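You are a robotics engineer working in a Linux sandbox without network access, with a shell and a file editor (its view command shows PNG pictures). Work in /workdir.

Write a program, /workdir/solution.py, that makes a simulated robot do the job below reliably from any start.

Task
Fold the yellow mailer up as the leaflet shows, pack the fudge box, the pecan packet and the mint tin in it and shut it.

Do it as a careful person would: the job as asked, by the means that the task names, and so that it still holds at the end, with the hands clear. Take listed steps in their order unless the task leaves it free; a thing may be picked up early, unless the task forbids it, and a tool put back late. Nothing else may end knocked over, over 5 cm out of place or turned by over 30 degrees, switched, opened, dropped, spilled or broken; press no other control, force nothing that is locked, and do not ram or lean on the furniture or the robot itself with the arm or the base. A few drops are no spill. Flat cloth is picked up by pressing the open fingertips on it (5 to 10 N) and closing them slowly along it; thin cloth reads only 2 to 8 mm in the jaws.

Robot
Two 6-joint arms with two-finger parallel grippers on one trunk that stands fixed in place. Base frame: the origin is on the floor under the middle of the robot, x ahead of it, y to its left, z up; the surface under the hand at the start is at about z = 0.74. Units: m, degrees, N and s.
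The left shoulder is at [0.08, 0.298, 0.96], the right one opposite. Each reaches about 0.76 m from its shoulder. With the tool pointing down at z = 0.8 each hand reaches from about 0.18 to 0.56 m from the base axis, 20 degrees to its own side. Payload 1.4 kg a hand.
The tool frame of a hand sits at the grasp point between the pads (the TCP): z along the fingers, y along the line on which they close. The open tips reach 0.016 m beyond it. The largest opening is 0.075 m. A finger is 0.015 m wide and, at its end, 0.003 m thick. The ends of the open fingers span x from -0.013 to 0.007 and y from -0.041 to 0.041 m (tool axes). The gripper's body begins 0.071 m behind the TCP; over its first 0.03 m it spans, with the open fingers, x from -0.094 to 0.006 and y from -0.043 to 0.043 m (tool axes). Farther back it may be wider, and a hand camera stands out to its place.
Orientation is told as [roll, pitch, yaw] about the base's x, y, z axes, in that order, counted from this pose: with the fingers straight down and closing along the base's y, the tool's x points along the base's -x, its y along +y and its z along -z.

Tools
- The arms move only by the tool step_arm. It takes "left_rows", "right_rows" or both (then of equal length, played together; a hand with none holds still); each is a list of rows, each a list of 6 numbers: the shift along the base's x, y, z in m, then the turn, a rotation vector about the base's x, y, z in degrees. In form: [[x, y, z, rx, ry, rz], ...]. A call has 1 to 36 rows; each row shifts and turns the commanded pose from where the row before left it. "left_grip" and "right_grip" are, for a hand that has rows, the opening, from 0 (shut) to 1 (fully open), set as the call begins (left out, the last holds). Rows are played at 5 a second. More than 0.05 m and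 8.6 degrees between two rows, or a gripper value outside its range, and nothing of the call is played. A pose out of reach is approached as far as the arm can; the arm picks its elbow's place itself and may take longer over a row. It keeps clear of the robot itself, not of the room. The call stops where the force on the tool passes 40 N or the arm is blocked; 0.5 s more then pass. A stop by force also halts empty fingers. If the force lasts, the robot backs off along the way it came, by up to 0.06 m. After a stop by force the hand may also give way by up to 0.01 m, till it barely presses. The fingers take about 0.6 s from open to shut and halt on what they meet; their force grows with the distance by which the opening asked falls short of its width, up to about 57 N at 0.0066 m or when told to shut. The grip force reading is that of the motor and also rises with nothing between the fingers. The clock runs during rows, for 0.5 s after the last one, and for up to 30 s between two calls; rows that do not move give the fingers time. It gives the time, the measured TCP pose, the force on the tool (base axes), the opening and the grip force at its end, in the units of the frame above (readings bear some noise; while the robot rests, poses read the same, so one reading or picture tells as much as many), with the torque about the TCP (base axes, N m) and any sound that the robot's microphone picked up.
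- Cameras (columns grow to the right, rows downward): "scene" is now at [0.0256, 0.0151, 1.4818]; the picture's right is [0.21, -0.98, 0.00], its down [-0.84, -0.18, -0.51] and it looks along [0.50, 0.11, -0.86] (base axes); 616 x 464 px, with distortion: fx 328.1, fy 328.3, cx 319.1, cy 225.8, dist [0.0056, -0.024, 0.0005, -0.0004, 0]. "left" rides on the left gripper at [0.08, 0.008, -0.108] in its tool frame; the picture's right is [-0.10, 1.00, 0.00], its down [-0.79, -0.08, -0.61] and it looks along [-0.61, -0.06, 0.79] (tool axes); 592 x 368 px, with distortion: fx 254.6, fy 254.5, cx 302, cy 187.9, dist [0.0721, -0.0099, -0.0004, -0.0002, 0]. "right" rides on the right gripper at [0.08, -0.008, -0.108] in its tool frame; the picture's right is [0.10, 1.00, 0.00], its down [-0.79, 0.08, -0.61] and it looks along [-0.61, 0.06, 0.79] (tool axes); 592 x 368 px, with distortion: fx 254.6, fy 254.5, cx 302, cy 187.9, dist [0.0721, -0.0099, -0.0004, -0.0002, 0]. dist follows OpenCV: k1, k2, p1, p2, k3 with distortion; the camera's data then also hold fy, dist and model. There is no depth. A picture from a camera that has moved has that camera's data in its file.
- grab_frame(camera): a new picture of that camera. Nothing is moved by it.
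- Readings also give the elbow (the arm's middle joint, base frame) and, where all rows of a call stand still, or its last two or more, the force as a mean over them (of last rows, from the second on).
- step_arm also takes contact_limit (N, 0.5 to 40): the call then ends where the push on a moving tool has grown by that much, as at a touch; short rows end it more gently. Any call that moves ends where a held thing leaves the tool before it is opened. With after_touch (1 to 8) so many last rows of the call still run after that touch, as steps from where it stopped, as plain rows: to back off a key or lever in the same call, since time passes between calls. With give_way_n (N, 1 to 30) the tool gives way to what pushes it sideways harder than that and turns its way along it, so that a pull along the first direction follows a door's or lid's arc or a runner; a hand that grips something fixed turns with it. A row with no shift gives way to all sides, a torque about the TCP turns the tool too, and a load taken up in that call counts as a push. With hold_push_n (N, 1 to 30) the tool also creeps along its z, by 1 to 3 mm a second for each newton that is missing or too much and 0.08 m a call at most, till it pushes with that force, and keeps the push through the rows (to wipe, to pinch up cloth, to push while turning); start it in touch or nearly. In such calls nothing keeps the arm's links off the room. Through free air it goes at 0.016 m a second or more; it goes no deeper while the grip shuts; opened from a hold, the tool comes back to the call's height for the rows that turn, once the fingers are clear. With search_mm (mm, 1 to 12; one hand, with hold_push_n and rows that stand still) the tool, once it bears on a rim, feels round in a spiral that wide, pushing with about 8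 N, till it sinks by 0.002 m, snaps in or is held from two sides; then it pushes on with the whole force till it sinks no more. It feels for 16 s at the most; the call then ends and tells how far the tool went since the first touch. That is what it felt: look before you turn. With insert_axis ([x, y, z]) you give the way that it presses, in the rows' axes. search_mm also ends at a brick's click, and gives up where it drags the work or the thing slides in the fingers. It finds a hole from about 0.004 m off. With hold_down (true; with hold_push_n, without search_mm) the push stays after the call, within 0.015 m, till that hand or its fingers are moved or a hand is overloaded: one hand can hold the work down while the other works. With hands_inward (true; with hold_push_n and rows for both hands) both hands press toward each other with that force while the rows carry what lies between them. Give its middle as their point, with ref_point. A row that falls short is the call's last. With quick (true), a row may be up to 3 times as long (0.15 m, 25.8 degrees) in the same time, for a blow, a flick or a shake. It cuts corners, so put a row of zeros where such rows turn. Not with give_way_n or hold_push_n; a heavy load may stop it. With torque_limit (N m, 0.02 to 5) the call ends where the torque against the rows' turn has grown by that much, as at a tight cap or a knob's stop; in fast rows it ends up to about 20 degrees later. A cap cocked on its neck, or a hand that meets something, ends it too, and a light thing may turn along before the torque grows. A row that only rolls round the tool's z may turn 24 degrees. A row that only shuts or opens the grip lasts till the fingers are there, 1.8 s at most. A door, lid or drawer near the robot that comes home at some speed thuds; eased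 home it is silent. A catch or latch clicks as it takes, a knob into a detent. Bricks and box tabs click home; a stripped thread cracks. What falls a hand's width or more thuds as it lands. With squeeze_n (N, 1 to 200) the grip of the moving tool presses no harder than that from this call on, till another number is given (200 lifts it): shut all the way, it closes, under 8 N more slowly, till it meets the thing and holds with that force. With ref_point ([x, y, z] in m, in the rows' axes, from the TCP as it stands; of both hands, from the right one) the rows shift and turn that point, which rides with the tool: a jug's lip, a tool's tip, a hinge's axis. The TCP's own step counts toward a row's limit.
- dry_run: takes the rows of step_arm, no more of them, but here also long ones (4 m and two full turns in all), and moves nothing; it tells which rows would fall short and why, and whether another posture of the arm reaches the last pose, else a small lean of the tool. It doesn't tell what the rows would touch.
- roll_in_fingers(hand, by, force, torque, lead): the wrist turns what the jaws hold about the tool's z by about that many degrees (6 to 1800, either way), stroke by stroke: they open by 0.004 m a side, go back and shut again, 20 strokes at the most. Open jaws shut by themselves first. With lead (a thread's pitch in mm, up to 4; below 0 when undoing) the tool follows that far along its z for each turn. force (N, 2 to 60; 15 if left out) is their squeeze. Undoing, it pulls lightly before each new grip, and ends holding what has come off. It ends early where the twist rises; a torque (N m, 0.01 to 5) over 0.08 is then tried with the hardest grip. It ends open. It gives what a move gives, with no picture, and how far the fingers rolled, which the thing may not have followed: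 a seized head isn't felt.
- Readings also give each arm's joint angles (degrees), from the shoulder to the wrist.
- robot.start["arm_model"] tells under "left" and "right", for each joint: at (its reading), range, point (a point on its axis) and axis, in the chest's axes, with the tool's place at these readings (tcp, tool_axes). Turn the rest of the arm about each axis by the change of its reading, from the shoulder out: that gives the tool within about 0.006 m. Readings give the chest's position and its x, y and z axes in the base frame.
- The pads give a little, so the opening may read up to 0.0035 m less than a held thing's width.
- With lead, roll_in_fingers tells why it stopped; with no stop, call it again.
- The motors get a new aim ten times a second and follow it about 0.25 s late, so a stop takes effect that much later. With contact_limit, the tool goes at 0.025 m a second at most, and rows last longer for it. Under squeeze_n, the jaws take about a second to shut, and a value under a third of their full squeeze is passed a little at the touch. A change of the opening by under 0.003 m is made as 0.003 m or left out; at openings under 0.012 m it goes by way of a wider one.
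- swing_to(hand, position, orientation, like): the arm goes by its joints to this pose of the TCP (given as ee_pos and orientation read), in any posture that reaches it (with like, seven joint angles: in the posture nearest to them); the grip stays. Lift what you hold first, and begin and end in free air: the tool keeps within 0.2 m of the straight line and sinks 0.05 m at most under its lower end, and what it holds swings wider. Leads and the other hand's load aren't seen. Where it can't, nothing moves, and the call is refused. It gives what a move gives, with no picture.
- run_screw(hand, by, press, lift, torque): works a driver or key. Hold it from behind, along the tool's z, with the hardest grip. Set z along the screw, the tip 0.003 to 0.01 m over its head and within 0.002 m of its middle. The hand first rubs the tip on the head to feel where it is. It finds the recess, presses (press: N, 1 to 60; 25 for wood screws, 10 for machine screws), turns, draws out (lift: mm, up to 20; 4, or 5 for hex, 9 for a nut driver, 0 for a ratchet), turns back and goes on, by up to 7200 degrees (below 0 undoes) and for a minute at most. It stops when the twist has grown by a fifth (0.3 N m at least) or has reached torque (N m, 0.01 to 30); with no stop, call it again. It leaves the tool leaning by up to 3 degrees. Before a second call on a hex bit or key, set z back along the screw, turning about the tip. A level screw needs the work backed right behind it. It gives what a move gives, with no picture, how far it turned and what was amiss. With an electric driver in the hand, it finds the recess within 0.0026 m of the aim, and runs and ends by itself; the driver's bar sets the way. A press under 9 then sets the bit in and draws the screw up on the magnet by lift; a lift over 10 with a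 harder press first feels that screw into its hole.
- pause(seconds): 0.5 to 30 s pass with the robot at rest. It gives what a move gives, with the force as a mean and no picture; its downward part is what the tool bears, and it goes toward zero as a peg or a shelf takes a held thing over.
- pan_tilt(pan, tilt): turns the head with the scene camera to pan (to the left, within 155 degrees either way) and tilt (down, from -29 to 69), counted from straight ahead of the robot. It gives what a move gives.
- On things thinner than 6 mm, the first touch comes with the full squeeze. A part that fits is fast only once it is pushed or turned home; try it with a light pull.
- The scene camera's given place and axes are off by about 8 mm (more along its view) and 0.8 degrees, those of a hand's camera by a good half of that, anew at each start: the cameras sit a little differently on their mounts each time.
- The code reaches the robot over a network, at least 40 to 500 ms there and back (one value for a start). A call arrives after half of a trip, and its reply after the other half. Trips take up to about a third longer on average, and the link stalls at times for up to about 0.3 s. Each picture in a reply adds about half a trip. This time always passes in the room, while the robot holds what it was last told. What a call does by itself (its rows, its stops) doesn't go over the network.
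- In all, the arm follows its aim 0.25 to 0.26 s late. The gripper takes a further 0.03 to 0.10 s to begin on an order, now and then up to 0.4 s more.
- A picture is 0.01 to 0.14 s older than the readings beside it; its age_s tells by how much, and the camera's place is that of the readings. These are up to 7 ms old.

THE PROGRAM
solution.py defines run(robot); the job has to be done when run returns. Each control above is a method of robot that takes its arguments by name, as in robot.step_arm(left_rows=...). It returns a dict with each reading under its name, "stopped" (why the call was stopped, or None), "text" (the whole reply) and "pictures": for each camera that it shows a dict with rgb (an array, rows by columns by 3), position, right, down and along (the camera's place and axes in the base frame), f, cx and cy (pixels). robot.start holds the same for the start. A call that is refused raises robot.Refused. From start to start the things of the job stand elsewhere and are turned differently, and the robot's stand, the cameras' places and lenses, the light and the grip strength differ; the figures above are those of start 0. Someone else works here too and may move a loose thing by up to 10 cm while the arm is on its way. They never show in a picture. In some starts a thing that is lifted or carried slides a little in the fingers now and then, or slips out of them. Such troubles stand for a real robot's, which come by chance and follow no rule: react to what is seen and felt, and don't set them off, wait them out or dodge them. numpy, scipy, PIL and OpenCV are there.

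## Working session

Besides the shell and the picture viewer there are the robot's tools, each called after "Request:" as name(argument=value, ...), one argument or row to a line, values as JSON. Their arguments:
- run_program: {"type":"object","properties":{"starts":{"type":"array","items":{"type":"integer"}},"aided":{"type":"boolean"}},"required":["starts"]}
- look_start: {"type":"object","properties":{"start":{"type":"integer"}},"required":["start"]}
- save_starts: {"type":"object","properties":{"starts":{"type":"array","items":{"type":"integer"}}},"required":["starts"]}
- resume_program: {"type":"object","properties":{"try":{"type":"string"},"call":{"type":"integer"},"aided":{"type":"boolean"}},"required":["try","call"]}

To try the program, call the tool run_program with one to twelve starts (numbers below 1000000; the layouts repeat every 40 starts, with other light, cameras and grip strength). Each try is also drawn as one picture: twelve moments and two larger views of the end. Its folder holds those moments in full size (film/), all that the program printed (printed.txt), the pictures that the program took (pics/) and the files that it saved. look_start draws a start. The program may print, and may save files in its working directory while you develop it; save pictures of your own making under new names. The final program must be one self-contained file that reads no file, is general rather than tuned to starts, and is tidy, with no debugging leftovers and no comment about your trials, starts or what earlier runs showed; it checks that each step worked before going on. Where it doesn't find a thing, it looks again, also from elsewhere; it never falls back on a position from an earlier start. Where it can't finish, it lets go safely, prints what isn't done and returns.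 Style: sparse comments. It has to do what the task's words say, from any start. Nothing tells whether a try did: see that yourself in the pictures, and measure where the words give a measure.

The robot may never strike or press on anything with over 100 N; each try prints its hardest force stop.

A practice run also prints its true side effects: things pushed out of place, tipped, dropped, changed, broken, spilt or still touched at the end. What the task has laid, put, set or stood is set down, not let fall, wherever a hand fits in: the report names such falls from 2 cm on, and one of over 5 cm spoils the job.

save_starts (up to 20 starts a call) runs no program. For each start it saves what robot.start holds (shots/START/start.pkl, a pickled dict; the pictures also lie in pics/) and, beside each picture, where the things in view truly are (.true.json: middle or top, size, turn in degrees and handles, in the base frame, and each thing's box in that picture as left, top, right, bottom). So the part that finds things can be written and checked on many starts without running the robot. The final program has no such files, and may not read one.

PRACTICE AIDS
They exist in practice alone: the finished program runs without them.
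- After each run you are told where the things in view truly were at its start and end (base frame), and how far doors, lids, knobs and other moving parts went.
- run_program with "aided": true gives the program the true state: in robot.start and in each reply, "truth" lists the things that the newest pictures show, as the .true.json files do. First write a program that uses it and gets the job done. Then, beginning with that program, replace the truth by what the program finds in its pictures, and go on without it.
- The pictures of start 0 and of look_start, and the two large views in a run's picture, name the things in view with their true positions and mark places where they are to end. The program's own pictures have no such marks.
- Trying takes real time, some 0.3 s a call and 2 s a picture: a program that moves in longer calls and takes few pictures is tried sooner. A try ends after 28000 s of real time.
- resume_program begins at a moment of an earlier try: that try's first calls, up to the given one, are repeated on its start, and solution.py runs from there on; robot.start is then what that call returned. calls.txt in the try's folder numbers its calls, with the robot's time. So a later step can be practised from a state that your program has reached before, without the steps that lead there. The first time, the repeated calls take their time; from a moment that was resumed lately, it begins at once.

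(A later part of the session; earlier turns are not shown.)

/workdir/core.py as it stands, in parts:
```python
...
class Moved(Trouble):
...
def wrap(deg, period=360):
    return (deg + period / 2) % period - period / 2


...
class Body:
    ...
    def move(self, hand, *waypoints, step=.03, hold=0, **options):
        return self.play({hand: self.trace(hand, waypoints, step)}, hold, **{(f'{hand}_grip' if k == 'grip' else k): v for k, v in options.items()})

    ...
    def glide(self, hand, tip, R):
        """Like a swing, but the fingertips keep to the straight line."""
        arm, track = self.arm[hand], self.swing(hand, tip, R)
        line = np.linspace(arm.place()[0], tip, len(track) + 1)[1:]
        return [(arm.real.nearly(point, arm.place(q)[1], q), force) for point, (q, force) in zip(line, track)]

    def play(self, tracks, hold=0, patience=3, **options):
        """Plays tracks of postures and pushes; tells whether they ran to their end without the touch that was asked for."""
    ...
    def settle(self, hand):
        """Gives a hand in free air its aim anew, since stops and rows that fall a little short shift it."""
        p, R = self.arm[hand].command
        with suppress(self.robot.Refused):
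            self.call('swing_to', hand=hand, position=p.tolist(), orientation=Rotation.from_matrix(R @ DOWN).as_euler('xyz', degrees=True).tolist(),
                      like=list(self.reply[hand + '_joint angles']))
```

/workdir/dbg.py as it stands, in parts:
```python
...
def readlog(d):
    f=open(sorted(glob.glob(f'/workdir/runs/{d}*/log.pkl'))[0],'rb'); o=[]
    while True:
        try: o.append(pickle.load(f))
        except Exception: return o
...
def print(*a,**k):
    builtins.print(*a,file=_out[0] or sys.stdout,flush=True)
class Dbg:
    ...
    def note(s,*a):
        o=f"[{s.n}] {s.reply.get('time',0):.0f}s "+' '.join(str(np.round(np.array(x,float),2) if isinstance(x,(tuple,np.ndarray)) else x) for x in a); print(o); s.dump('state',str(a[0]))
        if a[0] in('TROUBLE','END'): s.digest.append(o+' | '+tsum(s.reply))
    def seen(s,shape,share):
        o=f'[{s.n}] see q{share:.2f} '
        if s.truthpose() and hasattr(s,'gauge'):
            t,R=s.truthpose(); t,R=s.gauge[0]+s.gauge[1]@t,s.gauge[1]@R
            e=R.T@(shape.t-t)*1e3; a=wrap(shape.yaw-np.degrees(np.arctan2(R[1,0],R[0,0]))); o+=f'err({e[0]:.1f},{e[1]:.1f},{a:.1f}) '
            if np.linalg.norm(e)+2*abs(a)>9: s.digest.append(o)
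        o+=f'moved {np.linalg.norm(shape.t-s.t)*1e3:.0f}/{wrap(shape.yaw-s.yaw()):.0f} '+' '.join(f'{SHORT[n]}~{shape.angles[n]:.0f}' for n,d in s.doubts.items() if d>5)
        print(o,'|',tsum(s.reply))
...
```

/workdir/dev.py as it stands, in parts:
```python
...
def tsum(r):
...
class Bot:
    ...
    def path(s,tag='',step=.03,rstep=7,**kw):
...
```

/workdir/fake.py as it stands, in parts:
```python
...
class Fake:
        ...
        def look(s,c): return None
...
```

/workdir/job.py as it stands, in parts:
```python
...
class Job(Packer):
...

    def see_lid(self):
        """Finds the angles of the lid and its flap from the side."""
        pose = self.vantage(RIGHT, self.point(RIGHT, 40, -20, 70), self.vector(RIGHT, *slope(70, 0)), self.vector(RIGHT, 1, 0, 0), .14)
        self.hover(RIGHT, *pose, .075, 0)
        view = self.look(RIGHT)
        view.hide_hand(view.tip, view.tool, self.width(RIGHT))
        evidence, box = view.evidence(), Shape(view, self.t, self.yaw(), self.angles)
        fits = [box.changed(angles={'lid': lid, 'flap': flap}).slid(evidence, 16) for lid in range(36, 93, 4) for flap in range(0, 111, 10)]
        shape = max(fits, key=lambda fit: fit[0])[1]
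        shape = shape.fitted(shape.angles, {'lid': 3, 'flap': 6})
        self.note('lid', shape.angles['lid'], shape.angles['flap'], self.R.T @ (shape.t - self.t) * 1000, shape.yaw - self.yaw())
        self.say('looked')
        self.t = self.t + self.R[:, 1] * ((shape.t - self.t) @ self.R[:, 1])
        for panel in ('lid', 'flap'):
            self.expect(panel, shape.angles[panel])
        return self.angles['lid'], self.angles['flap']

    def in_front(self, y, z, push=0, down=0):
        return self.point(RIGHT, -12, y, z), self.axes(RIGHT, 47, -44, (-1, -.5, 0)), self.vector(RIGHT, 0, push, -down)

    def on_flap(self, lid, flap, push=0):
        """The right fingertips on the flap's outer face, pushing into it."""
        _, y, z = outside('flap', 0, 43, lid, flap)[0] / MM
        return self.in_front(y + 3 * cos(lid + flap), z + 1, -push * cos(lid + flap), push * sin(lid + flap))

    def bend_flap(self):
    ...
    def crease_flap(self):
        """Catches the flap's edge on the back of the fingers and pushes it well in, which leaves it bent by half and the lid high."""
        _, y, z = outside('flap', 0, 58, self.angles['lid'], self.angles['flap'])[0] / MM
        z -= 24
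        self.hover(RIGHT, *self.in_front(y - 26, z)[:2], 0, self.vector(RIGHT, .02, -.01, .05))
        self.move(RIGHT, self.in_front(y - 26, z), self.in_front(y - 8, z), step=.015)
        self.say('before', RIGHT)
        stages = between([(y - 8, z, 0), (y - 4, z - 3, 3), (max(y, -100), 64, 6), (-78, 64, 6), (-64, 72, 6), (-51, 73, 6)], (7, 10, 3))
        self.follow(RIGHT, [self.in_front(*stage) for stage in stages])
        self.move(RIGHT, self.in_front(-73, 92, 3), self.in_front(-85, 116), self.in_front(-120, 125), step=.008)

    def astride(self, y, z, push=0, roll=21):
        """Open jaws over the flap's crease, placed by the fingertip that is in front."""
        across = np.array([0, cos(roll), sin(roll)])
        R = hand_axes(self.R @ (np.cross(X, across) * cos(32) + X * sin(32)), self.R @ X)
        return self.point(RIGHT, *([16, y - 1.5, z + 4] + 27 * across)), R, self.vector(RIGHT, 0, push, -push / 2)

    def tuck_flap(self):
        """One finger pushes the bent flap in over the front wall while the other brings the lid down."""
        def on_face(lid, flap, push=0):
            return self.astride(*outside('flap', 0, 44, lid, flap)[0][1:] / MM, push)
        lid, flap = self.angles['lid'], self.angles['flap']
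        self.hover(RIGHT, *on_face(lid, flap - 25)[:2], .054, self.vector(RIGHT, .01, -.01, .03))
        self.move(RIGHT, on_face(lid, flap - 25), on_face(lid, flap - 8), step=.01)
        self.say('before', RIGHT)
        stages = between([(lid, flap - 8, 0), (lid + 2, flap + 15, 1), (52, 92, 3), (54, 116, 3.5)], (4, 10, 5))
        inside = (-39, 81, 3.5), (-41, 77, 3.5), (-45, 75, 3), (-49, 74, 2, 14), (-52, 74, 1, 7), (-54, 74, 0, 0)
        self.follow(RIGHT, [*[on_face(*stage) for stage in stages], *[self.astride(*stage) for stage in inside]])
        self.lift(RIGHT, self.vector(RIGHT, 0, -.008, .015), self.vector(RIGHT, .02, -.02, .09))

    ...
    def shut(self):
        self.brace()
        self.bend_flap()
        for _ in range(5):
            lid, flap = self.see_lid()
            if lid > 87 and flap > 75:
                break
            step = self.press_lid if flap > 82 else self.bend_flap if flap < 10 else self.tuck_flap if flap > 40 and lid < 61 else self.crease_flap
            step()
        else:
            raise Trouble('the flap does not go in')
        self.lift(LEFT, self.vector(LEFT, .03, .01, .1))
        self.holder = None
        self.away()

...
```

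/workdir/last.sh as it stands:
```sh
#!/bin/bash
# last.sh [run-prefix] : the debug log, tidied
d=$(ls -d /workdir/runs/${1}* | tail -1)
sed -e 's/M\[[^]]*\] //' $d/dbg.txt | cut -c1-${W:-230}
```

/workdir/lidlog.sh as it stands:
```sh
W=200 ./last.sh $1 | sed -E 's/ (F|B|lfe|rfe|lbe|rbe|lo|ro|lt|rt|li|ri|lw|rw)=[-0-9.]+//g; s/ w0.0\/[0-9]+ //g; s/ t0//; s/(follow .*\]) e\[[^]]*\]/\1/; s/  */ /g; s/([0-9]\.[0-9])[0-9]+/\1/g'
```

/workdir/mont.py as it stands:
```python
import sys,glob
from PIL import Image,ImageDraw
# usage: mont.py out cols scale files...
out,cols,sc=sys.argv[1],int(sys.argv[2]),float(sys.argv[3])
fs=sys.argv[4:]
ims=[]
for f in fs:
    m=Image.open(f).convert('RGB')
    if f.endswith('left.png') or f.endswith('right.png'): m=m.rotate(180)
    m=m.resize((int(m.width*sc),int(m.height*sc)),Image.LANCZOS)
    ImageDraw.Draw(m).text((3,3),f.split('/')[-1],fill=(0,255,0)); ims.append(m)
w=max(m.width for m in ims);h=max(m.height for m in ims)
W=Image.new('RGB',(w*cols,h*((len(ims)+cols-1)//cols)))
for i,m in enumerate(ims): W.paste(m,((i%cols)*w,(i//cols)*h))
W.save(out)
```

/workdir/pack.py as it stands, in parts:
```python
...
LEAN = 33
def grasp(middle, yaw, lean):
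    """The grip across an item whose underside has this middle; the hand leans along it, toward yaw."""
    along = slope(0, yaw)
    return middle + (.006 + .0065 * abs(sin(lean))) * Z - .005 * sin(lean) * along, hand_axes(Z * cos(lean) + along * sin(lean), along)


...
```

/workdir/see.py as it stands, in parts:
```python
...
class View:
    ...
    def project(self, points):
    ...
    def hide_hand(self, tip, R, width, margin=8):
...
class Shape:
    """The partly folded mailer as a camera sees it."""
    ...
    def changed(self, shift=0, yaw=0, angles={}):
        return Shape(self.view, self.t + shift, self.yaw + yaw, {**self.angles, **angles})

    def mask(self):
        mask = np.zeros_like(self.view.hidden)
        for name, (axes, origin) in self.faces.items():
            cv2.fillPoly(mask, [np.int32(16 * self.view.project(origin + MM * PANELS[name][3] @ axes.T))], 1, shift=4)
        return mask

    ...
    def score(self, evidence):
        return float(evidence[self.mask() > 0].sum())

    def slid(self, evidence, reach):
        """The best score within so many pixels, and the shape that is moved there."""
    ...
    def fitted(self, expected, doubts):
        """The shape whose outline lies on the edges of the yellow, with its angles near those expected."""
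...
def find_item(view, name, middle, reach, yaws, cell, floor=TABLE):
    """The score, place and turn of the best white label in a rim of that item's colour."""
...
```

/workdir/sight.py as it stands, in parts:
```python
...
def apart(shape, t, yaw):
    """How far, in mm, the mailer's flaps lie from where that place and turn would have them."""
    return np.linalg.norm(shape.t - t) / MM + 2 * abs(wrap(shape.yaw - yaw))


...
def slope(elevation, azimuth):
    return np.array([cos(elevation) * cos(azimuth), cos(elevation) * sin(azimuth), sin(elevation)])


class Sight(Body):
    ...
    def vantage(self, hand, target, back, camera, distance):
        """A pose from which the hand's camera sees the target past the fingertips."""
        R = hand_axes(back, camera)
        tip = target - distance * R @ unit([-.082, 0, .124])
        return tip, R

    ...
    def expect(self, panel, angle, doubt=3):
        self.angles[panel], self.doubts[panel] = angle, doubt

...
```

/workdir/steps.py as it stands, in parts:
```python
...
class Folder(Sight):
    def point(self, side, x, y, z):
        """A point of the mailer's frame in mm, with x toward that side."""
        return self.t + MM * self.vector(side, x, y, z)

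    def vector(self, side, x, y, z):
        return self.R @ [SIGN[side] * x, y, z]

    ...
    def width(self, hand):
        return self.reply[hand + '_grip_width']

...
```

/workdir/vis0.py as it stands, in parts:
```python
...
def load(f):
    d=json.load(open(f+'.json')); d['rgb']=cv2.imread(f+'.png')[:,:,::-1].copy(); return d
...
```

```bash
cd /workdir && python3 - <<'E'
from dbg import *
for e in readlog('101'):
    if 425<=e['n']<=434 and e['name']!='state':
        r=e['d']['reply']; print(e['n'],e['name'],tsum(r),np.round(r['right_ee_pos'],3),r['right_force'])
E
ls runs/101*/pics runs/101*/film | head -40; python3 mont.py tmp/m.png 2 0.9 runs/101_start0/pics/*right.png
```

```text
425 step_arm M[0.436, -0.007, 0.741] y-88 t0 F=90 B=91 lo=89.6 lt=81.3 li=98.0 ro=89.7 rt=79.8 ri=99.4 L=61 lw=88 rw=88  [ 0.229 -0.45   1.014] [0.5, -0.5, -1.7]
426 step_arm M[0.436, -0.007, 0.741] y-88 t0 F=90 B=91 lo=89.6 lt=81.3 li=98.0 ro=89.7 rt=79.8 ri=99.4 L=61 lw=88 rw=88  [ 0.229 -0.45   1.015] [0.4, -0.4, -0.3]
427 step_arm M[0.436, -0.007, 0.741] y-88 t0 F=90 B=91 lo=89.6 lt=81.3 li=98.0 ro=89.7 rt=79.8 ri=99.4 L=61 lw=88 rw=88  [ 0.374 -0.005  0.917] [0.4, -0.4, 0.3]
428 swing_to M[0.436, -0.007, 0.741] y-88 t0 F=90 B=91 lo=89.6 lt=81.3 li=98.0 ro=89.7 rt=79.8 ri=99.4 L=61 lw=88 rw=88  [ 0.375 -0.005  0.917] [-0.3, -0.5, 1.1]
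429 step_arm M[0.437, -0.007, 0.742] y-89 t0 F=91 B=91 lo=89.6 lt=81.3 li=98.0 ro=89.7 rt=79.9 ri=99.4 L=86 lw=89 rw=89 T=49  [ 0.359 -0.008  0.787] [-8.4, -5.9, 9.4]
430 step_arm M[0.436, -0.006, 0.741] y-89 t0 F=91 B=91 lo=89.6 lt=81.3 li=98.0 ro=89.7 rt=79.9 ri=99.4 L=64 lw=88 rw=88 T=22  [ 0.307 -0.004  0.843] [1.1, 1.0, 0.3]
431 step_arm M[0.438, -0.056, 0.741] y-32 t0 F=91 B=90 lo=89.6 lt=81.3 li=98.0 ro=89.7 rt=79.9 ri=99.4 L=44 lw=88 rw=88 T=21  [ 0.43  -0.169  0.904] [-2.6, -0.7, -0.4]
432 swing_to M[0.438, -0.056, 0.741] y-32 t0 F=91 B=90 lo=89.6 lt=81.3 li=98.0 ro=89.7 rt=79.9 ri=99.4 L=44 lw=88 rw=88 T=21  [ 0.428 -0.17   0.904] [-1.9, -0.2, -0.9]
433 grab_frame M[0.438, -0.056, 0.741] y-32 t0 F=91 B=90 rfe=90 lo=89.6 lt=81.3 li=98.0 ro=89.7 rt=79.9 ri=99.4 L=44 rw=88 T=21  [ 0.428 -0.17   0.904] [-1.9, -0.2, -0.9]
434 step_arm M[0.438, 0.0, 0.742] y-76 t0 F=91 B=91 rfe=90 lt=81.3 li=98.0 ro=89.7 rt=79.9 ri=99.4 L=45 lw=88 rw=88 T=62  [ 0.358 -0.019  0.849] [-2.4, -3.2, 0.8]
runs/101_start0/film:
00_803s.png
01_803s.png
02_803s.png
03_803s.png
04_803s.png
05_846s.png
06_846s.png
07_891s.png
08_891s.png
09_891s.png
10_936s.png
11_936s.png

runs/101_start0/pics:
473_scene.json
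473_scene.png
485_right.json
485_right.png
493_right.json
493_right.png
500_right.json
500_right.png
508_right.json
508_right.png
527_right.json
527_right.png
```

```bash
cd /workdir && python3 - <<'E'
s=open('job.py').read()
a=s.index("    def see_lid(self):"); b=s.index("    def in_front(")
s=s[:a]+'''    def see_lid(self):
        """Finds the angles of the lid and its flap from the side."""
        tip, R = self.vantage(RIGHT, self.point(RIGHT, 40, -20, 70), self.vector(RIGHT, *slope(70, 0)), self.vector(RIGHT, 1, 0, 0), .14)
        corner = self.point(RIGHT, 135, -130, 170)
        self.play({RIGHT: self.glide(RIGHT, corner, R)})
        self.move(RIGHT, (tip,), grip=1, hold=1)
        self.settle(RIGHT)
        view = self.look(RIGHT)
        self.move(RIGHT, (corner,))
        view.hide_hand(view.tip, view.tool, self.width(RIGHT))
        evidence, box = view.evidence(), Shape(view, self.t, self.yaw(), self.angles)
        fits = [box.changed(angles={'lid': lid, 'flap': flap}).slid(evidence, 16) for lid in range(24, 93, 4) for flap in range(0, 111, 10)]
        shape = max(fits, key=lambda fit: fit[0])[1]
        shape = shape.fitted(shape.angles, {'lid': 3, 'flap': 6})
        share = shape.score(evidence) / (evidence[cv2.dilate(shape.mask(), np.ones((61, 61))) > 0] > 0).sum()
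        self.note('lid', shape.angles['lid'], shape.angles['flap'], self.R.T @ (shape.t - self.t) * 1000, shape.yaw - self.yaw(), share)
        self.say('looked')
        for panel in ('lid', 'flap'):
            self.expect(panel, shape.angles[panel], 15)
        if apart(shape, self.t, self.yaw()) > 35:
            raise Moved('the box has moved')
        self.t = self.t + self.R[:, 1] * ((shape.t - self.t) @ self.R[:, 1])
        return self.angles['lid'], self.angles['flap']

'''+s[b:]
open('job.py','w').write(s)
E
```

```text
(no output)
```

Request:
resume_program(
  try="093_start0",
  call=421,
  aided=true,
)

```text
start 0: the program ran to its end; ended at 895 s after 56 calls; force stops 0; side effects: care box lid is still touched; picture: runs/102_start0/film.png
truly, at the start (base frame, m): yellow mailer middle [0.4, 0.108, 0.741], turned -89.0 degrees; fudge box middle [0.301, 0.407, 0.749], turned -158.0 degrees; yellow mailer inside top [0.404, 0.108, 0.743], turned -89.0 degrees; pecan packet middle [0.553, 0.327, 0.748], turned -106.0 degrees; mint tin middle [0.438, -0.321, 0.748], turned 178.0 degrees; yellow mailer right front ear middle [0.317, -0.007, 0.741], turned to -0.0 degrees (shut 90.0, open 0.0); yellow mailer left front ear middle [0.313, 0.22, 0.741], turned to -0.0 degrees (shut 90.0, open 0.0); yellow mailer right outer wall middle [0.402, -0.018, 0.741], turned to -0.0 degrees (shut 90.0, open 0.0); yellow mailer front wall middle [0.314, 0.106, 0.741], turned to 0.0 degrees (shut 90.0, open 0.0); yellow mailer right wall top middle [0.403, -0.054, 0.741], turned to 0.0 degrees (shut 90.0, open 0.0); yellow mailer left wall top middle [0.398, 0.27, 0.741], turned to 0.0 degrees (shut 90.0, open 0.0); yellow mailer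 right inner wall middle [0.403, -0.089, 0.741], turned to 0.0 degrees (shut 90.0, open 0.0); yellow mailer left inner wall middle [0.397, 0.305, 0.741], turned to 0.0 degrees (shut 90.0, open 0.0); yellow mailer left outer wall middle [0.398, 0.234, 0.741], turned to -0.0 degrees (shut 90.0, open 0.0); yellow mailer left back ear middle [0.483, 0.223, 0.741], turned to 0.0 degrees (shut 90.0, open 0.0); yellow mailer right back ear middle [0.487, -0.004, 0.741], turned to 0.0 degrees (shut 90.0, open 0.0)
truly, at the end (base frame, m): pecan packet middle [0.43, -0.006, 0.769], turned 4.0 degrees; mint tin middle [0.436, -0.004, 0.786], turned -175.0 degrees; yellow mailer lid middle [0.436, -0.006, 0.816], turned to 78.9 degrees (shut 90.0, open 0.0); yellow mailer tuck flap middle [0.385, -0.01, 0.796], turned to 99.2 degrees (shut 90.0, open 0.0); yellow mailer back wall middle [0.488, -0.003, 0.774], turned to 90.9 degrees (shut 90.0, open 0.0); yellow mailer front wall middle [0.381, -0.01, 0.774], turned to 90.1 degrees (shut 90.0, open 0.0); yellow mailer right lid wing middle [0.438, -0.089, 0.792], turned to 88.8 degrees (shut 90.0, open 0.0); yellow mailer right wall top middle [0.441, -0.096, 0.807], turned to 79.9 degrees (shut 90.0, open 0.0); yellow mailer right inner wall middle [0.441, -0.092, 0.776], turned to 99.4 degrees (shut 90.0, open 0.0); yellow mailer right front ear middle [0.411, -0.098, 0.773], turned to 89.5 degrees (shut 90.0, open 0.0); yellow mailer right outer wall middle [0.441, -0.1, 0.774], turned to 89.7 degrees (shut 90.0, open 0.0); yellow mailer left lid wing middle [0.426, 0.076, 0.792], turned to 88.8 degrees (shut 90.0, open 0.0); yellow mailer left wall top middle [0.429, 0.084, 0.807], turned to 81.3 degrees (shut 90.0, open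 0.0); yellow mailer left inner wall middle [0.429, 0.08, 0.776], turned to 98.0 degrees (shut 90.0, open 0.0); yellow mailer left outer wall middle [0.429, 0.087, 0.774], turned to 89.6 degrees (shut 90.0, open 0.0); leaflet middle [0.806, 0.205, 0.873], turned -84.0 degrees
truly, parts that move: yellow mailer right front ear turns from 90 (shut) to 0 (open) degrees: -0 at the start, -0 to 89.5 on the way, 89.5 at the end; yellow mailer left front ear turns from 90 (shut) to 0 (open) degrees: -0 at the start, -0 to 89.5 on the way, 89.5 at the end; yellow mailer right outer wall turns from 90 (shut) to 0 (open) degrees: -0 at the start, -0 to 89.7 on the way, 89.7 at the end; yellow mailer front wall turns from 90 (shut) to 0 (open) degrees: 0 at the start, 0 to 91.3 on the way, 90.1 at the end; yellow mailer right wall top turns from 90 (shut) to 0 (open) degrees: 0 at the start, 0 to 79.9 on the way, 79.9 at the end; yellow mailer left wall top turns from 90 (shut) to 0 (open) degrees: 0 at the start, 0 to 81.3 on the way, 81.3 at the end; yellow mailer right inner wall turns from 90 (shut) to 0 (open) degrees: 0 at the start, 0 to 99.4 on the way, 99.4 at the end; yellow mailer left inner wall turns from 90 (shut) to 0 (open) degrees: 0 at the start, 0 to 98 on the way, 98 at the end
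DIGEST
[477] FAILED Trouble('a move fell short')
[477] 895s END 03:37:28 03:38:58 | M[0.435, -0.006, 0.741] y-86 t0 F=90 B=91 lfe=90 lt=81.3 li=98.0 ro=89.7 rt=79.9 ri=99.4 L=79 lw=89 rw=89 T=99
```

```bash
cd /workdir && ./lidlog.sh 102 | cut -c1-160 | head -70
```

```text
resumed ('093_start0', 421)
[425] planted l[32 89 8] e[-2 -2 -5] F[-1 0 15] | y-87 L=61 
[429] bent l[33 85 6] e[-3 2 -3] F[0 3 17]r[-8 -81 49] e[-4 2 -2] F[6 -9 10] | y-87 L=86 T=47 
[435] 838s lid 66.1 20.0 [-0.1 -9.0 0. ] 2.2 0.9
[435] looked | y-87 L=64 T=21 
[438] before r[-8 -109 87] e[-4 3 6] F[0 -2 2] | y-87 L=64 T=21 
[439] follow [-4 1 4] r[-8 -105 88] F[2 -4 2] | y-87 L=64 T=23 
[440] follow [-4 2 3] r[-8 -104 88] F[3 -6 1] | y-87 L=62 T=25 
[441] follow [-4 2 4] r[-8 -102 78] F[4 -6 2] | y-87 L=62 T=36 
[442] follow [-4 0 2] r[-8 -99 71] F[3 -8 2] | y-87 L=61 T=46 
[443] follow [ -2 -10 -2] r[-10 -87 66] F[4 -6 3] | y-88 L=56 T=65 
[444] follow [ 2 -14 -9] r[-14 -77 73] F[4 -5 2] | y-89 L=49 T=75 
[445] follow [ 3 -10 -9] r[-15 -74 73] F[1 -2 2] | y-89 L=48 T=79 
[446] follow [ 4 -6 -7] r[-16 -72 71] F[0 -3 2] | y-89 L=48 T=82 
[447] follow [ 4 -1 -4] r[-16 -72 70] F[0 -3 2] | y-89 L=48 T=82 
[448] follow [ 3 2 -1] r[-15 -70 71] F[0 -5 2] | y-89 L=48 T=84 
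[449] follow [-1 0 1] r[-11 -64 71] F[1 -4 0] | y-86 L=46 T=89 
[450] follow [-1 -1 -2] r[-11 -56 74] F[2 -4 1] | y-86 L=42 T=95 
[451] follow [-1 0 0] r[-11 -51 73] F[1 -4 0] | y-86 L=40 T=101 
[457] 872s lid 36.6 54.7 [0.2 0.2 0. ] 3.5 0.9
[457] looked | y-86 L=35 
[460] before r[18 -27 173] e[-2 2 0] F[0 1 0] w53.8/0 | y-86 L=35 T=53 
[461] follow [-1 0 0] r[17 -27 167] F[0 -1 1] w53.8/0 | y-86 L=35 T=55 
[462] follow [-1 -1 0] r[17 -27 159] F[0 -1 2] w53.8/0 | y-86 L=36 T=62 
[463] follow [-1 0 1] r[17 -28 151] F[0 -1 1] w53.8/0 | y-86 L=37 T=68 
[464] follow [-1 -1 -1] r[17 -29 143] F[0 -2 3] w54.2/0 | y-86 L=40 T=74 
[465] follow [-2 1 3] r[18 -33 129] F[0 -2 2] w54.2/1 | y-86 L=46 T=77 
[466] follow [-2 -1 1] r[18 -31 120] F[0 -2 2] w54.2/1 | y-86 L=48 T=84 
[467] follow [-2 -1 -1] r[18 -30 113] F[1 -2 1] w54.2/1 | y-86 L=50 T=88 
[468] follow [-2 1 2] r[18 -27 106] F[2 -3 2] w54.2/1 | y-86 L=54 T=91 
[469] follow [-1 2 3] r[17 -24 101] F[2 -4 2] w54.2/1 | y-86 L=56 T=98 
[470] follow [-1 1 3] r[17 -17 98] F[2 -5 1] w54.2/1 | y-86 L=56 T=107 
[471] follow [ 0 -1 -1] r[16 -14 96] F[3 -3 1] w54.2/1 | y-86 L=57 T=112 
[472] follow [ 0 -2 -1] r[16 -15 92] F[1 -2 1] w54.2/1 | y-86 L=59 T=112 
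[473] follow [ 0 -4 -2] r[16 -17 90] F[0 0 1] w54.2/1 | y-86 L=60 T=111 
[474] follow [ 1 -7 -8] r[15 -17 92] F[2 -4 2] w54.2/2 | y-86 L=60 T=108 
[475] follow [ 4 -8 -10] r[12 -19 91] F[2 -3 3] w54.2/2 | y-86 L=63 T=107 
[476] follow [ 7 -6 -3] r[9 -23 81] F[1 1 1] w54.2/1 | y-86 L=78 T=100 
 <477> right hand out of reach, approached as far as the arm can: row 1 (row 1: the arm would meet the other arm; short by 0.0 m and 2.0 degrees)
Traceback (most recent call last):
 File "/workdir/steps.py", line 103, in lift
 self.move(hand, (None, None, 0 * Z), *[(self.tip(hand) + shift,) for shift in shifts])
 ~~~~~~~~~^^^^^^^^^^^^^^^^^^^^^^^^^^^^^^^^^^^^^^^^^^^^^^^^^^^^^^^^^^^^^^^^^^^^^^^^^^^^^
 File "/workdir/core.py", line 206, in move
 return self.play({hand: self.trace(hand, waypoints, step)}, hold, **{(f'{hand}_grip' if k == 'grip' else k): v for k, v in options.items()})
 ~~~~~~~~~^^^^^^^^^^^^^^^^^^^^^^^^^^^^^^^^^^^^^^^^^^^^^^^^^^^^^^^^^^^^^^^^^^^^^^^^^^^^^^^^^^^^^^^^^^^^^^^^^^^^^^^^^^^^^^^^^^^^^^^^^^^^
 File "/workdir/core.py", line 269, in play
 raise Trouble('a move fell short')
core.Trouble: a move fell short
[477] 895s END 03:37:28 03:38:58
```

```bash
cd /workdir && python3 - <<'E'
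s=open('job.py').read()
s=s.replace("[16, y - 1.5, z + 4] + 27 * across","[18, y + 1, z + 4] + 27 * across")
s=s.replace("(-45, 75, 3), (-49, 74, 2, 14), (-52, 74, 1, 7), (-54, 74, 0, 0)","(-45, 75, 3), (-50, 74, 2, 15), (-55, 74, 0, 8)")
s=s.replace("(-64, 72, 6), (-51, 73, 6)]","(-64, 72, 5), (-54, 73, 5)]")
s=s.replace("if apart(shape, self.t, self.yaw()) > 35:","if share < .65 or apart(shape, self.t, self.yaw()) > 35:")
open('job.py','w').write(s)
E
```

```text
(no output)
```

Request:
resume_program(
  try="093_start3",
  call=494,
  aided=true,
)

```text
start 3: the program ran to its end; ended at 1178 s after 75 calls; force stops 1, the hardest at 40 N; side effects: none; picture: runs/103_start3/film.png
truly, at the start (base frame, m): yellow mailer middle [0.41, -0.002, 0.741], turned -82.0 degrees; fudge box middle [0.449, 0.353, 0.749], turned -135.0 degrees; yellow mailer inside top [0.414, -0.002, 0.743], turned -82.0 degrees; pecan packet middle [0.5, 0.255, 0.748], turned 175.0 degrees; mint tin middle [0.437, -0.379, 0.748], turned 167.0 degrees; yellow mailer left inner wall middle [0.381, 0.193, 0.741], turned to 0.0 degrees (shut 90.0, open 0.0); yellow mailer right front ear middle [0.342, -0.127, 0.741], turned to -0.0 degrees (shut 90.0, open 0.0); yellow mailer left wall top middle [0.386, 0.158, 0.741], turned to 0.0 degrees (shut 90.0, open 0.0); yellow mailer left outer wall middle [0.391, 0.122, 0.741], turned to -0.0 degrees (shut 90.0, open 0.0); yellow mailer front wall middle [0.324, -0.015, 0.741], turned to 0.0 degrees (shut 90.0, open 0.0); yellow mailer left front ear middle [0.309, 0.098, 0.741], turned to -0.0 degrees (shut 90.0, open 0.0); yellow mailer right outer wall middle [0.428, -0.127, 0.741], turned to -0.0 degrees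 (shut 90.0, open 0.0); yellow mailer right wall top middle [0.433, -0.162, 0.741], turned to 0.0 degrees (shut 90.0, open 0.0); yellow mailer left back ear middle [0.477, 0.123, 0.741], turned to 0.0 degrees (shut 90.0, open 0.0); yellow mailer right inner wall middle [0.439, -0.197, 0.741], turned to 0.0 degrees (shut 90.0, open 0.0); yellow mailer right back ear middle [0.511, -0.102, 0.741], turned to 0.0 degrees (shut 90.0, open 0.0)
truly, at the end (base frame, m): yellow mailer middle [0.438, 0.011, 0.741], turned -84.0 degrees; pecan packet middle [0.433, 0.008, 0.769], turned -174.0 degrees; mint tin middle [0.428, 0.014, 0.786], turned -173.0 degrees; yellow mailer back wall middle [0.491, 0.017, 0.774], turned to 91.0 degrees (shut 90.0, open 0.0); yellow mailer front wall middle [0.384, 0.006, 0.774], turned to 89.3 degrees (shut 90.0, open 0.0); yellow mailer tuck flap middle [0.387, 0.006, 0.773], turned to 88.1 degrees (shut 90.0, open 0.0); yellow mailer lid middle [0.438, 0.011, 0.804], turned to 91.5 degrees (shut 90.0, open 0.0); yellow mailer right lid wing middle [0.448, -0.07, 0.78], turned to 89.1 degrees (shut 90.0, open 0.0); yellow mailer right inner wall middle [0.447, -0.075, 0.776], turned to 98.0 degrees (shut 90.0, open 0.0); yellow mailer right wall top middle [0.447, -0.078, 0.807], turned to 81.3 degrees (shut 90.0, open 0.0); yellow mailer left lid wing middle [0.431, 0.094, 0.78], turned to 89.1 degrees (shut 90.0, open 0.0); yellow mailer left inner wall middle [0.429, 0.097, 0.775], turned to 96.0 degrees (shut 90.0, open 0.0); yellow mailer left outer wall middle [0.429, 0.104, 0.774], turned to 89.6 degrees (shut 90.0, open 0.0); yellow mailer left wall top middle [0.429, 0.101, 0.807], turned to 83.3 degrees (shut 90.0, open 0.0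); leaflet middle [0.844, 0.151, 0.873], turned -79.0 degrees
truly, parts that move: yellow mailer left inner wall turns from 90 (shut) to 0 (open) degrees: 0 at the start, 0 to 96 on the way, 96 at the end; yellow mailer right front ear turns from 90 (shut) to 0 (open) degrees: -0 at the start, -0 to -0 on the way, -0 at the end; yellow mailer left wall top turns from 90 (shut) to 0 (open) degrees: 0 at the start, 0 to 83.3 on the way, 83.3 at the end; yellow mailer left outer wall turns from 90 (shut) to 0 (open) degrees: -0 at the start, -0 to 89.6 on the way, 89.6 at the end; yellow mailer front wall turns from 90 (shut) to 0 (open) degrees: 0 at the start, 0 to 91.3 on the way, 89.3 at the end; yellow mailer left front ear turns from 90 (shut) to 0 (open) degrees: -0 at the start, -0 to 89.5 on the way, 89.5 at the end; yellow mailer right outer wall turns from 90 (shut) to 0 (open) degrees: -0 at the start, -0 to 89.6 on the way, 89.6 at the end; yellow mailer right wall top turns from 90 (shut) to 0 (open) degrees: 0 at the start, 0 to 81.3 on the way, 81.3 at the end
DIGEST
[569] FAILED Trouble('stopped in row 5 (right hand): the force on the tool passed its limit at 40 N (the readings are from after the stop); the commanded pose is now the 
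[569] 1178s END 03:40:17 03:42:48 | M[0.438, 0.011, 0.741] y-84 t0 F=89 B=91 lo=89.6 lt=83.3 li=96.0 ro=89.6 rt=81.3 ri=98.0 L=92 lw=89 rw=89 T=88
```

```bash
cd /workdir && ./lidlog.sh 103 | cut -c1-160 | head -70
```

```text
resumed ('093_start3', 494)
[498] planted l[30 88 8] e[0 -1 -5] F[-2 -3 15] | y-85 L=61 
[502] bent l[31 84 6] e[-1 3 -3] F[-1 2 16]r[-6 -80 50] e[-6 0 -2] F[8 -11 12] | y-86 L=86 T=50 
[508] 1073s lid 65.6 20.9 [-3.8 -4.3 0. ] -0.2 0.9
[508] looked | y-86 L=64 T=23 
[511] before r[-10 -110 89] e[-2 5 5] F[1 -2 1] | y-86 L=63 T=24 
[512] follow [-2 6 6] r[-10 -109 86] F[3 -5 1] | y-86 L=63 T=27 
[513] follow [-3 2 3] r[-9 -103 89] F[3 -6 1] | y-86 L=58 T=40 
[514] follow [-3 0 3] r[-9 -100 79] F[3 -7 3] | y-86 L=57 T=50 
[515] follow [-3 -4 -1] r[-9 -95 74] F[3 -7 0] | y-86 L=56 T=59 
[516] follow [ -2 -14 -6] r[-10 -83 70] F[2 -4 2] | y-86 L=52 T=74 
[517] follow [ 0 -13 -7] r[-12 -78 71] F[2 -3 2] | y-86 L=49 T=80 
[518] follow [ 1 -8 -7] r[-13 -76 71] F[2 -3 2] | y-86 L=48 T=82 
[519] follow [ 1 -5 -5] r[-13 -73 69] F[2 -2 3] | y-86 L=48 T=86 
[520] follow [ 0 -1 -2] r[-12 -72 69] F[2 -3 2] | y-86 L=48 T=86 
[521] follow [1 3 1] r[-13 -72 68] F[3 -4 2] | y-86 L=48 T=87 
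[522] follow [2 6 3] r[-14 -70 69] F[2 -4 -1] | y-86 L=47 T=90 
[523] follow [ 2 1 -1] r[-14 -60 74] F[1 -4 1] | y-86 L=42 T=99 
[524] follow [ 2 0 -2] r[-14 -54 75] F[2 -6 2] | y-86 L=39 T=104 
[530] 1110s lid 35.3 54.7 [-2.2 -0.8 0. ] 2.1 0.9
[530] looked | y-84 L=34 
[533] before r[22 -23 173] e[-4 3 3] F[-1 2 0] w54.0/0 | y-84 L=34 T=56 
[534] follow [-3 0 0] r[21 -23 168] F[1 0 2] w54.0/0 | y-84 L=34 T=58 
[535] follow [-2 -1 0] r[20 -23 162] F[2 1 2] w54.0/0 | y-84 L=35 T=64 
[536] follow [-2 0 0] r[20 -24 154] F[2 -1 2] w54.0/0 | y-84 L=37 T=70 
[537] follow [-2 1 3] r[20 -28 141] F[2 -2 2] w54.0/0 | y-84 L=42 T=76 
[538] follow [-2 -1 0] r[20 -27 133] F[1 -2 3] w54.0/0 | y-84 L=44 T=82 
[539] follow [-2 0 1] r[20 -29 121] F[1 -2 2] w54.0/1 | y-84 L=49 T=86 
[540] follow [-2 0 1] r[20 -28 111] F[2 -3 3] w54.0/1 | y-84 L=53 T=92 
[541] follow [-2 0 2] r[20 -24 105] F[3 -4 1] w54.2/1 | y-84 L=55 T=98 
[542] follow [0 0 1] r[18 -19 102] F[3 -5 1] w54.2/1 | y-84 L=56 T=106 
[543] follow [ 1 0 -1] r[17 -13 101] F[2 -5 1] w54.2/2 | y-84 L=56 T=115 
[544] follow [ 0 1 -1] r[18 -14 96] F[1 -3 2] w54.2/1 | y-84 L=58 T=115 
[545] follow [ 0 0 -1] r[18 -14 92] F[2 -3 1] w54.2/1 | y-84 L=61 T=115 
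[546] follow [ 2 -2 0] r[16 -17 89] F[0 -1 2] w54.2/1 | y-84 L=62 T=115 
[547] follow [ 2 -7 -6] r[16 -16 91] F[2 -3 2] w54.5/3 | y-84 L=60 T=113 
[548] follow [ 4 -9 -11] r[14 -19 93] F[3 -1 2] w54.7/3 | y-84 L=60 T=110 
 <549> stopped in row 5 (right hand): the held thing left the tool; the commanded pose is now the measured one
[556] 1145s lid 61.6 103.9 [-4.0 -0.2 0. ] 1.9 0.9
[556] looked | y-84 L=60 T=106 
[559] shut l[31 89 6] e[-1 3 -3] F[-2 1 20]r[-5 -43 62] e[-7 9 8] F[4 -3 16] | y-84 L=92 T=88 
[565] 1168s lid 95.8 69.0 [-3.1 0.9 0. ] 1.5 0.9
[565] looked | y-84 L=92 T=88 
 <568> stopped in row 5 (right hand): the force on the tool passed its limit at 40 N (the readings are from after the stop); the commanded pose is now the measu
Traceback (most recent call last):
 File "/workdir/job.py", line 127, in crease_flap
 self.move(RIGHT, self.in_front(y - 26, z), self.in_front(y - 8, z), step=.015)
 ~~~~~~~~~^^^^^^^^^^^^^^^^^^^^^^^^^^^^^^^^^^^^^^^^^^^^^^^^^^^^^^^^^^^^^^^^^^^^^
 File "/workdir/core.py", line 206, in move
 return self.play({hand: self.trace(hand, waypoints, step)}, hold, **{(f'{hand}_grip' if k == 'grip' else k): v for k, v in options.items()})
 ~~~~~~~~~^^^^^^^^^^^^^^^^^^^^^^^^^^^^^^^^^^^^^^^^^^^^^^^^^^^^^^^^^^^^^^^^^^^^^^^^^^^^^^^^^^^^^^^^^^^^^^^^^^^^^^^^^^^^^^^^^^^^^^^^^^^^
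 File "/workdir/core.py", line 271, in play
 raise Trouble(stopped)
core.Trouble: stopped in row 5 (right hand): the force on the tool passed its limit at 40 N (the readings are from after the stop); the commanded pose is now th
[569] 1178s END 03:40:17 03:42:48
```

```bash
cd /workdir && python3 - <<'E'
s=open('job.py').read()
s=s.replace("def astride(self, y, z, push=0, roll=21):","def astride(self, y, z, push=0, down=0, roll=21):").replace("self.vector(RIGHT, 0, push, -push / 2)","self.vector(RIGHT, 0, push, -down)")
s=s.replace("[0][1:] / MM, push)","[0][1:] / MM, push, push / 2)")
s=s.replace("inside = (-39, 81, 3.5), (-41, 77, 3.5), (-45, 75, 3), (-50, 74, 2, 15), (-55, 74, 0, 8)","inside = (-39, 81, 3.5, 2.5), (-41, 77, 3.5, 3.5), (-45, 75, 3, 6), (-50, 74, 2, 8, 15), (-55, 74, 1, 8, 8)")
s=s.replace("if lid > 87 and flap > 75:","if lid > 85 and flap > 45:")
s=s.replace("self.press_lid if flap > 82 else","self.press_lid if flap > (62 if lid > 76 else 80) else")
s=s.replace("for _ in range(5):\n            lid","for _ in range(9):\n            lid")
open('job.py','w').write(s)
E
cat > tmp/fs.py <<'E'
import sys; sys.path.insert(0,'/workdir')
import pickle,glob,json
for s in range(40):
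    f=glob.glob(f'/workdir/shots/{s}/pics/*scene*.true.json') or glob.glob(f'/workdir/shots/{s}/*scene*.true.json')
    t=json.load(open(f[0])); t=t if isinstance(t,list) else t.get('things',t)
    d={x['name']:x for x in t}
    print(s,' '.join(f"{n[:3]}({d[n]['centre'][0]:.2f},{d[n]['centre'][1]:.2f},{d[n]['yaw']:.0f})" for n in ('yellow mailer','fudge box','pecan packet','mint tin','leaflet') if n in d))
E
python3 tmp/fs.py
```

```text
0 yel(0.40,0.11,-89) fud(0.30,0.41,-158) pec(0.55,0.33,-106) min(0.44,-0.32,178)
1 yel(0.52,-0.13,66) fud(0.48,0.36,-81) pec(0.35,0.25,-152) min(0.36,-0.25,-28)
2 yel(0.41,0.08,-160) fud(0.26,0.34,42) pec(0.43,0.34,17) min(0.36,-0.33,91)
3 yel(0.41,-0.00,-82) fud(0.45,0.35,-135) pec(0.50,0.26,175) min(0.44,-0.38,167)
4 yel(0.40,0.01,-167) fud(0.49,0.41,131) pec(0.48,0.26,-143) min(0.24,-0.21,-129)
5 yel(0.34,-0.09,-89) fud(0.29,0.20,75) pec(0.49,0.24,-126) min(0.58,-0.30,133)
6 yel(0.34,0.00,-86) fud(0.41,0.23,84) pec(0.58,0.24,-137) min(0.41,-0.38,-81)
7 yel(0.44,-0.13,-41) fud(0.37,0.27,-90) pec(0.55,0.30,-45) min(0.49,-0.36,-134)
8 yel(0.41,0.03,174) fud(0.24,0.45,-79) pec(0.56,0.25,-90) min(0.24,-0.26,81)
9 yel(0.39,0.17,-146) fud(0.39,0.45,-166) pec(0.49,0.43,-105) min(0.27,-0.33,107)
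10 yel(0.46,0.04,-83) fud(0.64,0.37,-85) pec(0.54,0.28,72) min(0.46,-0.33,-22)
11 yel(0.36,-0.25,-30) fud(0.25,0.01,-111) pec(0.23,0.19,-83) min(0.20,-0.49,102)
12 yel(0.46,-0.02,115) fud(0.39,0.23,-168) pec(0.51,0.28,82) min(0.41,-0.34,-47)
13 yel(0.43,-0.02,-77) fud(0.47,0.33,24) pec(0.59,0.28,68) min(0.45,-0.35,52)
14 yel(0.31,-0.14,-100) fud(0.29,0.32,-148) pec(0.51,0.13,16) min(0.49,-0.42,-90)
15 yel(0.39,0.08,-109) fud(0.44,0.40,-116) pec(0.60,0.31,91) min(0.41,-0.19,35)
16 yel(0.43,0.14,-106) fud(0.36,0.52,42) pec(0.30,0.36,73) min(0.47,-0.20,70)
17 yel(0.42,0.13,55) fud(0.29,0.40,51) pec(0.48,0.46,-28) min(0.34,-0.25,67)
18 yel(0.33,-0.00,-119) fud(0.38,0.44,-22) pec(0.55,0.35,-24) min(0.40,-0.34,93)
19 yel(0.54,-0.06,119) fud(0.41,0.37,127) pec(0.34,0.26,10) min(0.40,-0.38,41)
20 yel(0.46,0.16,-161) fud(0.41,0.48,-149) pec(0.28,0.36,79) min(0.38,-0.24,-43)
21 yel(0.44,0.03,-105) fud(0.41,0.41,101) pec(0.61,0.30,125) min(0.50,-0.31,60)
22 yel(0.47,0.04,73) fud(0.35,0.49,165) pec(0.47,0.37,-1) min(0.27,-0.12,152)
23 yel(0.43,0.01,-94) fud(0.31,0.37,44) pec(0.57,0.28,125) min(0.41,-0.32,-47)
24 yel(0.35,-0.05,-104) fud(0.47,0.29,37) pec(0.61,0.17,67) min(0.42,-0.29,-164)
25 yel(0.45,-0.04,-116) fud(0.58,0.35,100) pec(0.71,0.11,-92) min(0.70,-0.29,50)
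26 yel(0.46,0.01,-81) fud(0.36,0.38,67) pec(0.60,0.28,152) min(0.53,-0.31,48)
27 yel(0.48,-0.10,91) fud(0.39,0.16,-87) pec(0.60,0.14,174) min(0.29,-0.34,-126)
28 yel(0.44,0.04,-99) fud(0.41,0.36,95) pec(0.52,0.40,-178) min(0.58,-0.21,43)
29 yel(0.29,-0.15,-73) fud(0.52,0.06,159) pec(0.36,0.13,-68) min(0.51,-0.32,28)
30 yel(0.37,-0.15,-63) fud(0.45,0.15,12) pec(0.26,0.24,-105) min(0.35,-0.37,-11)
31 yel(0.41,-0.09,-34) fud(0.39,0.36,-44) pec(0.53,0.25,66) min(0.29,-0.43,22)
32 yel(0.39,-0.04,177) fud(0.26,0.37,-93) pec(0.26,0.21,-78) min(0.23,-0.30,100)
33 yel(0.29,0.03,-122) fud(0.31,0.32,136) pec(0.53,0.14,-129) min(0.34,-0.32,43)
34 yel(0.39,-0.07,-119) fud(0.29,0.29,147) pec(0.57,0.19,48) min(0.36,-0.34,41)
35 yel(0.41,0.08,-88) fud(0.64,0.26,-66) pec(0.55,0.29,-91) min(0.58,-0.12,179)
36 yel(0.46,-0.16,-21) fud(0.38,0.33,150) pec(0.33,0.17,134) min(0.31,-0.34,-83)
37 yel(0.41,-0.06,-36) fud(0.31,0.22,-5) pec(0.46,0.27,-72) min(0.28,-0.33,77)
38 yel(0.42,-0.03,158) fud(0.29,0.33,162) pec(0.43,0.23,-34) min(0.28,-0.39,-53)
39 yel(0.47,0.01,86) fud(0.30,0.30,177) pec(0.19,0.21,65) min(0.26,-0.20,100)
```

```bash
cd /workdir && cat > tmp/inhand.py <<'E'
import sys; sys.path.insert(0,'/workdir')
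from dbg import *
from job import *
ims=[]
for run in ('093_start0','093_start3','093_start7'):
    L=readlog(run)
    names=iter(ITEMS); floor=2.7
    for i,e in enumerate(L):
        if e['name']=='grab_frame' and e['args']['camera']!='scene' and e['d']['loaded']:
            b=Job.__new__(Job); b.__dict__.update(e['d']); hand=e['args']['camera']; name=next(names)
            pic=pickle.load(open(glob.glob(f"runs/{run}/p{e['n']:03d}_{hand}.pkl")[0],'rb'))
            v=b.view(hand,pic); t0=grasp(np.zeros(3),b.yaw()-90,LEAN)[0]; mid=v.tip-t0
            sc,m,yaw=find_item(v,name,mid,24,b.yaw()+90+np.arange(-10,11,2),1,mid[2])
            tr=[t for t in e['d']['reply'].get('truth',[]) if t['name']==name]
            print(run,name,round(sc,2),(b.R.T@(m-mid)*1e3).round(),round(wrap(yaw-b.yaw()-90,180)),'true',(b.R.T@(b.gauge[0]+b.gauge[1]@tr[0]['centre']-mid)*1e3).round() if tr else None, tr[0]['tilt'] if tr else None)
            ims.append(pic['rgb'][::-1,::-1])
from PIL import Image
Image.fromarray(np.vstack([np.hstack(ims[i:i+3]) for i in (0,3)])).resize((1332,552)).save('tmp/m.png')
E
python3 tmp/inhand.py
```

```text
093_start0 fudge box 1.71 [ 1. 10.  0.] 0 true [ 2. -4.  8.] 2
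093_start0 pecan packet 1.84 [1. 1. 0.] -2 true [ 1. -8.  7.] 2
093_start0 mint tin -0.0 [ 24. -24.   0.] -10 true [-3. -4.  8.] 2
093_start3 fudge box 1.61 [-0. -1.  0.] 0 true [ 3. -8.  6.] 2
093_start3 pecan packet 1.47 [-0. -1.  0.] 0 true [ 3. -9.  7.] 2
093_start3 mint tin 0.62 [ -0. -16.   0.] 4 true [ -2. -13.   7.] 1
093_start7 fudge box 1.69 [1. 4. 0.] 0 true [ 4. -5. 10.] 1
093_start7 pecan packet 1.73 [0. 0. 0.] 0 true [ 4. -4.  8.] 1
093_start7 mint tin 0.88 [  0. -14.   0.] 2 true [ -3. -10.   3.] 2
```

View /workdir/tmp/m.png

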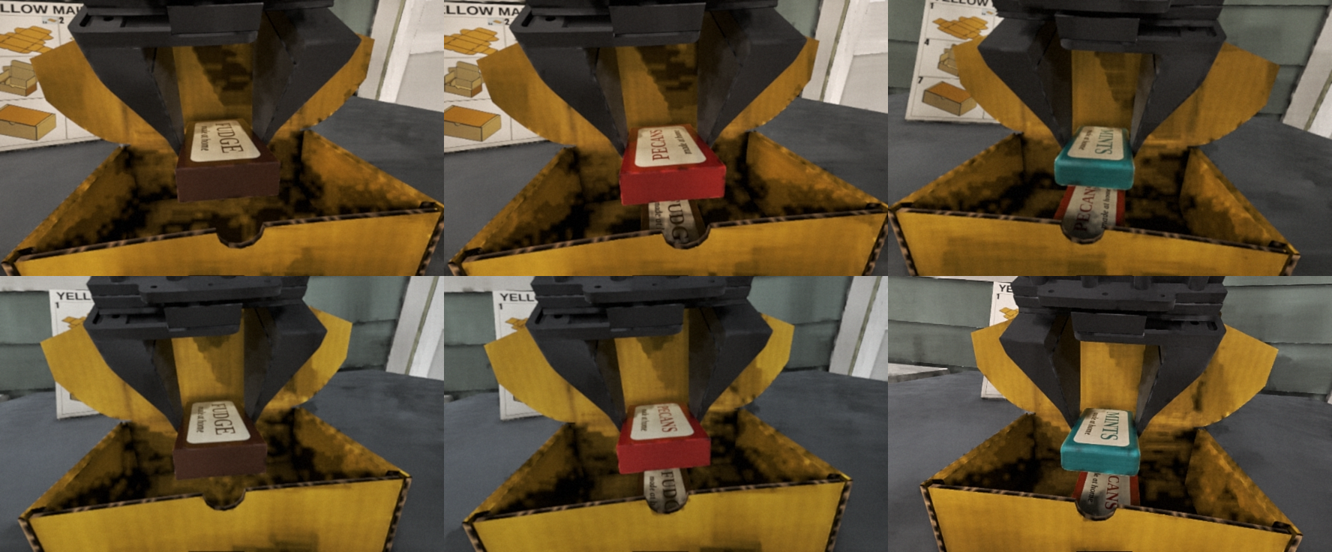

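```bash
cd /workdir && cat > tmp/inbox.py <<'E'
import sys; sys.path.insert(0,'/workdir')
from dbg import *
from job import *
ims=[]
for run in sys.argv[1:]:
    L=readlog(run)
    steps=[e['n'] for e in L if e['name']=='state' and e['args']=='STEP']
    left=3; floor=2.7; names=list(ITEMS); seen=set()
    for i,e in enumerate(L):
        if e['name']=='grab_frame' and e['args']['camera']=='scene' and len(e['d']['items'])<3 and e['d']['angles']['left rim']>50:
            k=2-len(e['d']['items'])
            if k in seen: continue
            seen.add(k)
            b=Job.__new__(Job); b.__dict__.update(e['d']); b.backdrop=0; name=names[k]; floor=2.7+sum(ITEMS[n][2] for n in names[:k])
            pic=pickle.load(open(glob.glob(f"runs/{run}/p{e['n']:03d}_scene.pkl")[0],'rb'))
            v=b.view('scene',pic)
            o=''
            for nm in names:
                sc,m,yaw=find_item(v,nm,b.t,(30,60),b.yaw()+90+np.arange(-24,25,6),2,TABLE+MM*floor)
                o+=f" {nm[:3]}{'*' if nm==name else ''} {sc:.2f} {(b.R.T@(m-b.t)*1e3).round()[:2]} {round(wrap(yaw-b.yaw()-90,180))}"
            print(run,o)
            u,w=np.int32(v.project(b.t)); ims.append(pic['rgb'][w-80:w+40,u-70:u+70])
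from PIL import Image
im=np.vstack([np.hstack(ims[i:i+3]) for i in range(0,len(ims)-2,3)]); Image.fromarray(im).resize((im.shape[1]*2,im.shape[0]*2)).save('tmp/m.png')
E
python3 tmp/inbox.py 093_start0 093_start3 093_start7
```

```text
093_start0  fud* 0.67 [-2. -4.] -6 pec -0.00 [ 60. -30.] -24 min -0.00 [ 60. -30.] -24
093_start0  fud 0.55 [  0. -16.] -12 pec* 0.98 [-2. -0.] -12 min -0.00 [ 60. -30.] -24
093_start0  fud 1.25 [-8. -2.] 6 pec -0.00 [ 60. -30.] -24 min* 1.93 [-4. -0.] 0
093_start3  fud* 0.84 [-0. -6.] 0 pec -0.00 [ 60. -31.] -24 min -0.00 [ 60. -31.] -24
093_start3  fud 0.59 [  2. -24.] -18 pec* 1.09 [ 2. -2.] 6 min -0.00 [ 60. -31.] -24
093_start3  fud 0.71 [-2. -8.] 6 pec -0.00 [ 60. -31.] -24 min* 1.94 [-4. -8.] 0
093_start7  fud* 0.59 [ 2. -6.] 0 pec -0.00 [ 60. -29.] -24 min -0.00 [ 60. -29.] -24
093_start7  fud 0.75 [-4.  2.] -18 pec* 1.95 [2. 2.] 0 min -0.00 [ 60. -29.] -24
093_start7  fud 0.62 [-10.  -2.] -24 pec -0.00 [ 60. -29.] -24 min* 1.82 [-2. -2.] 0
```

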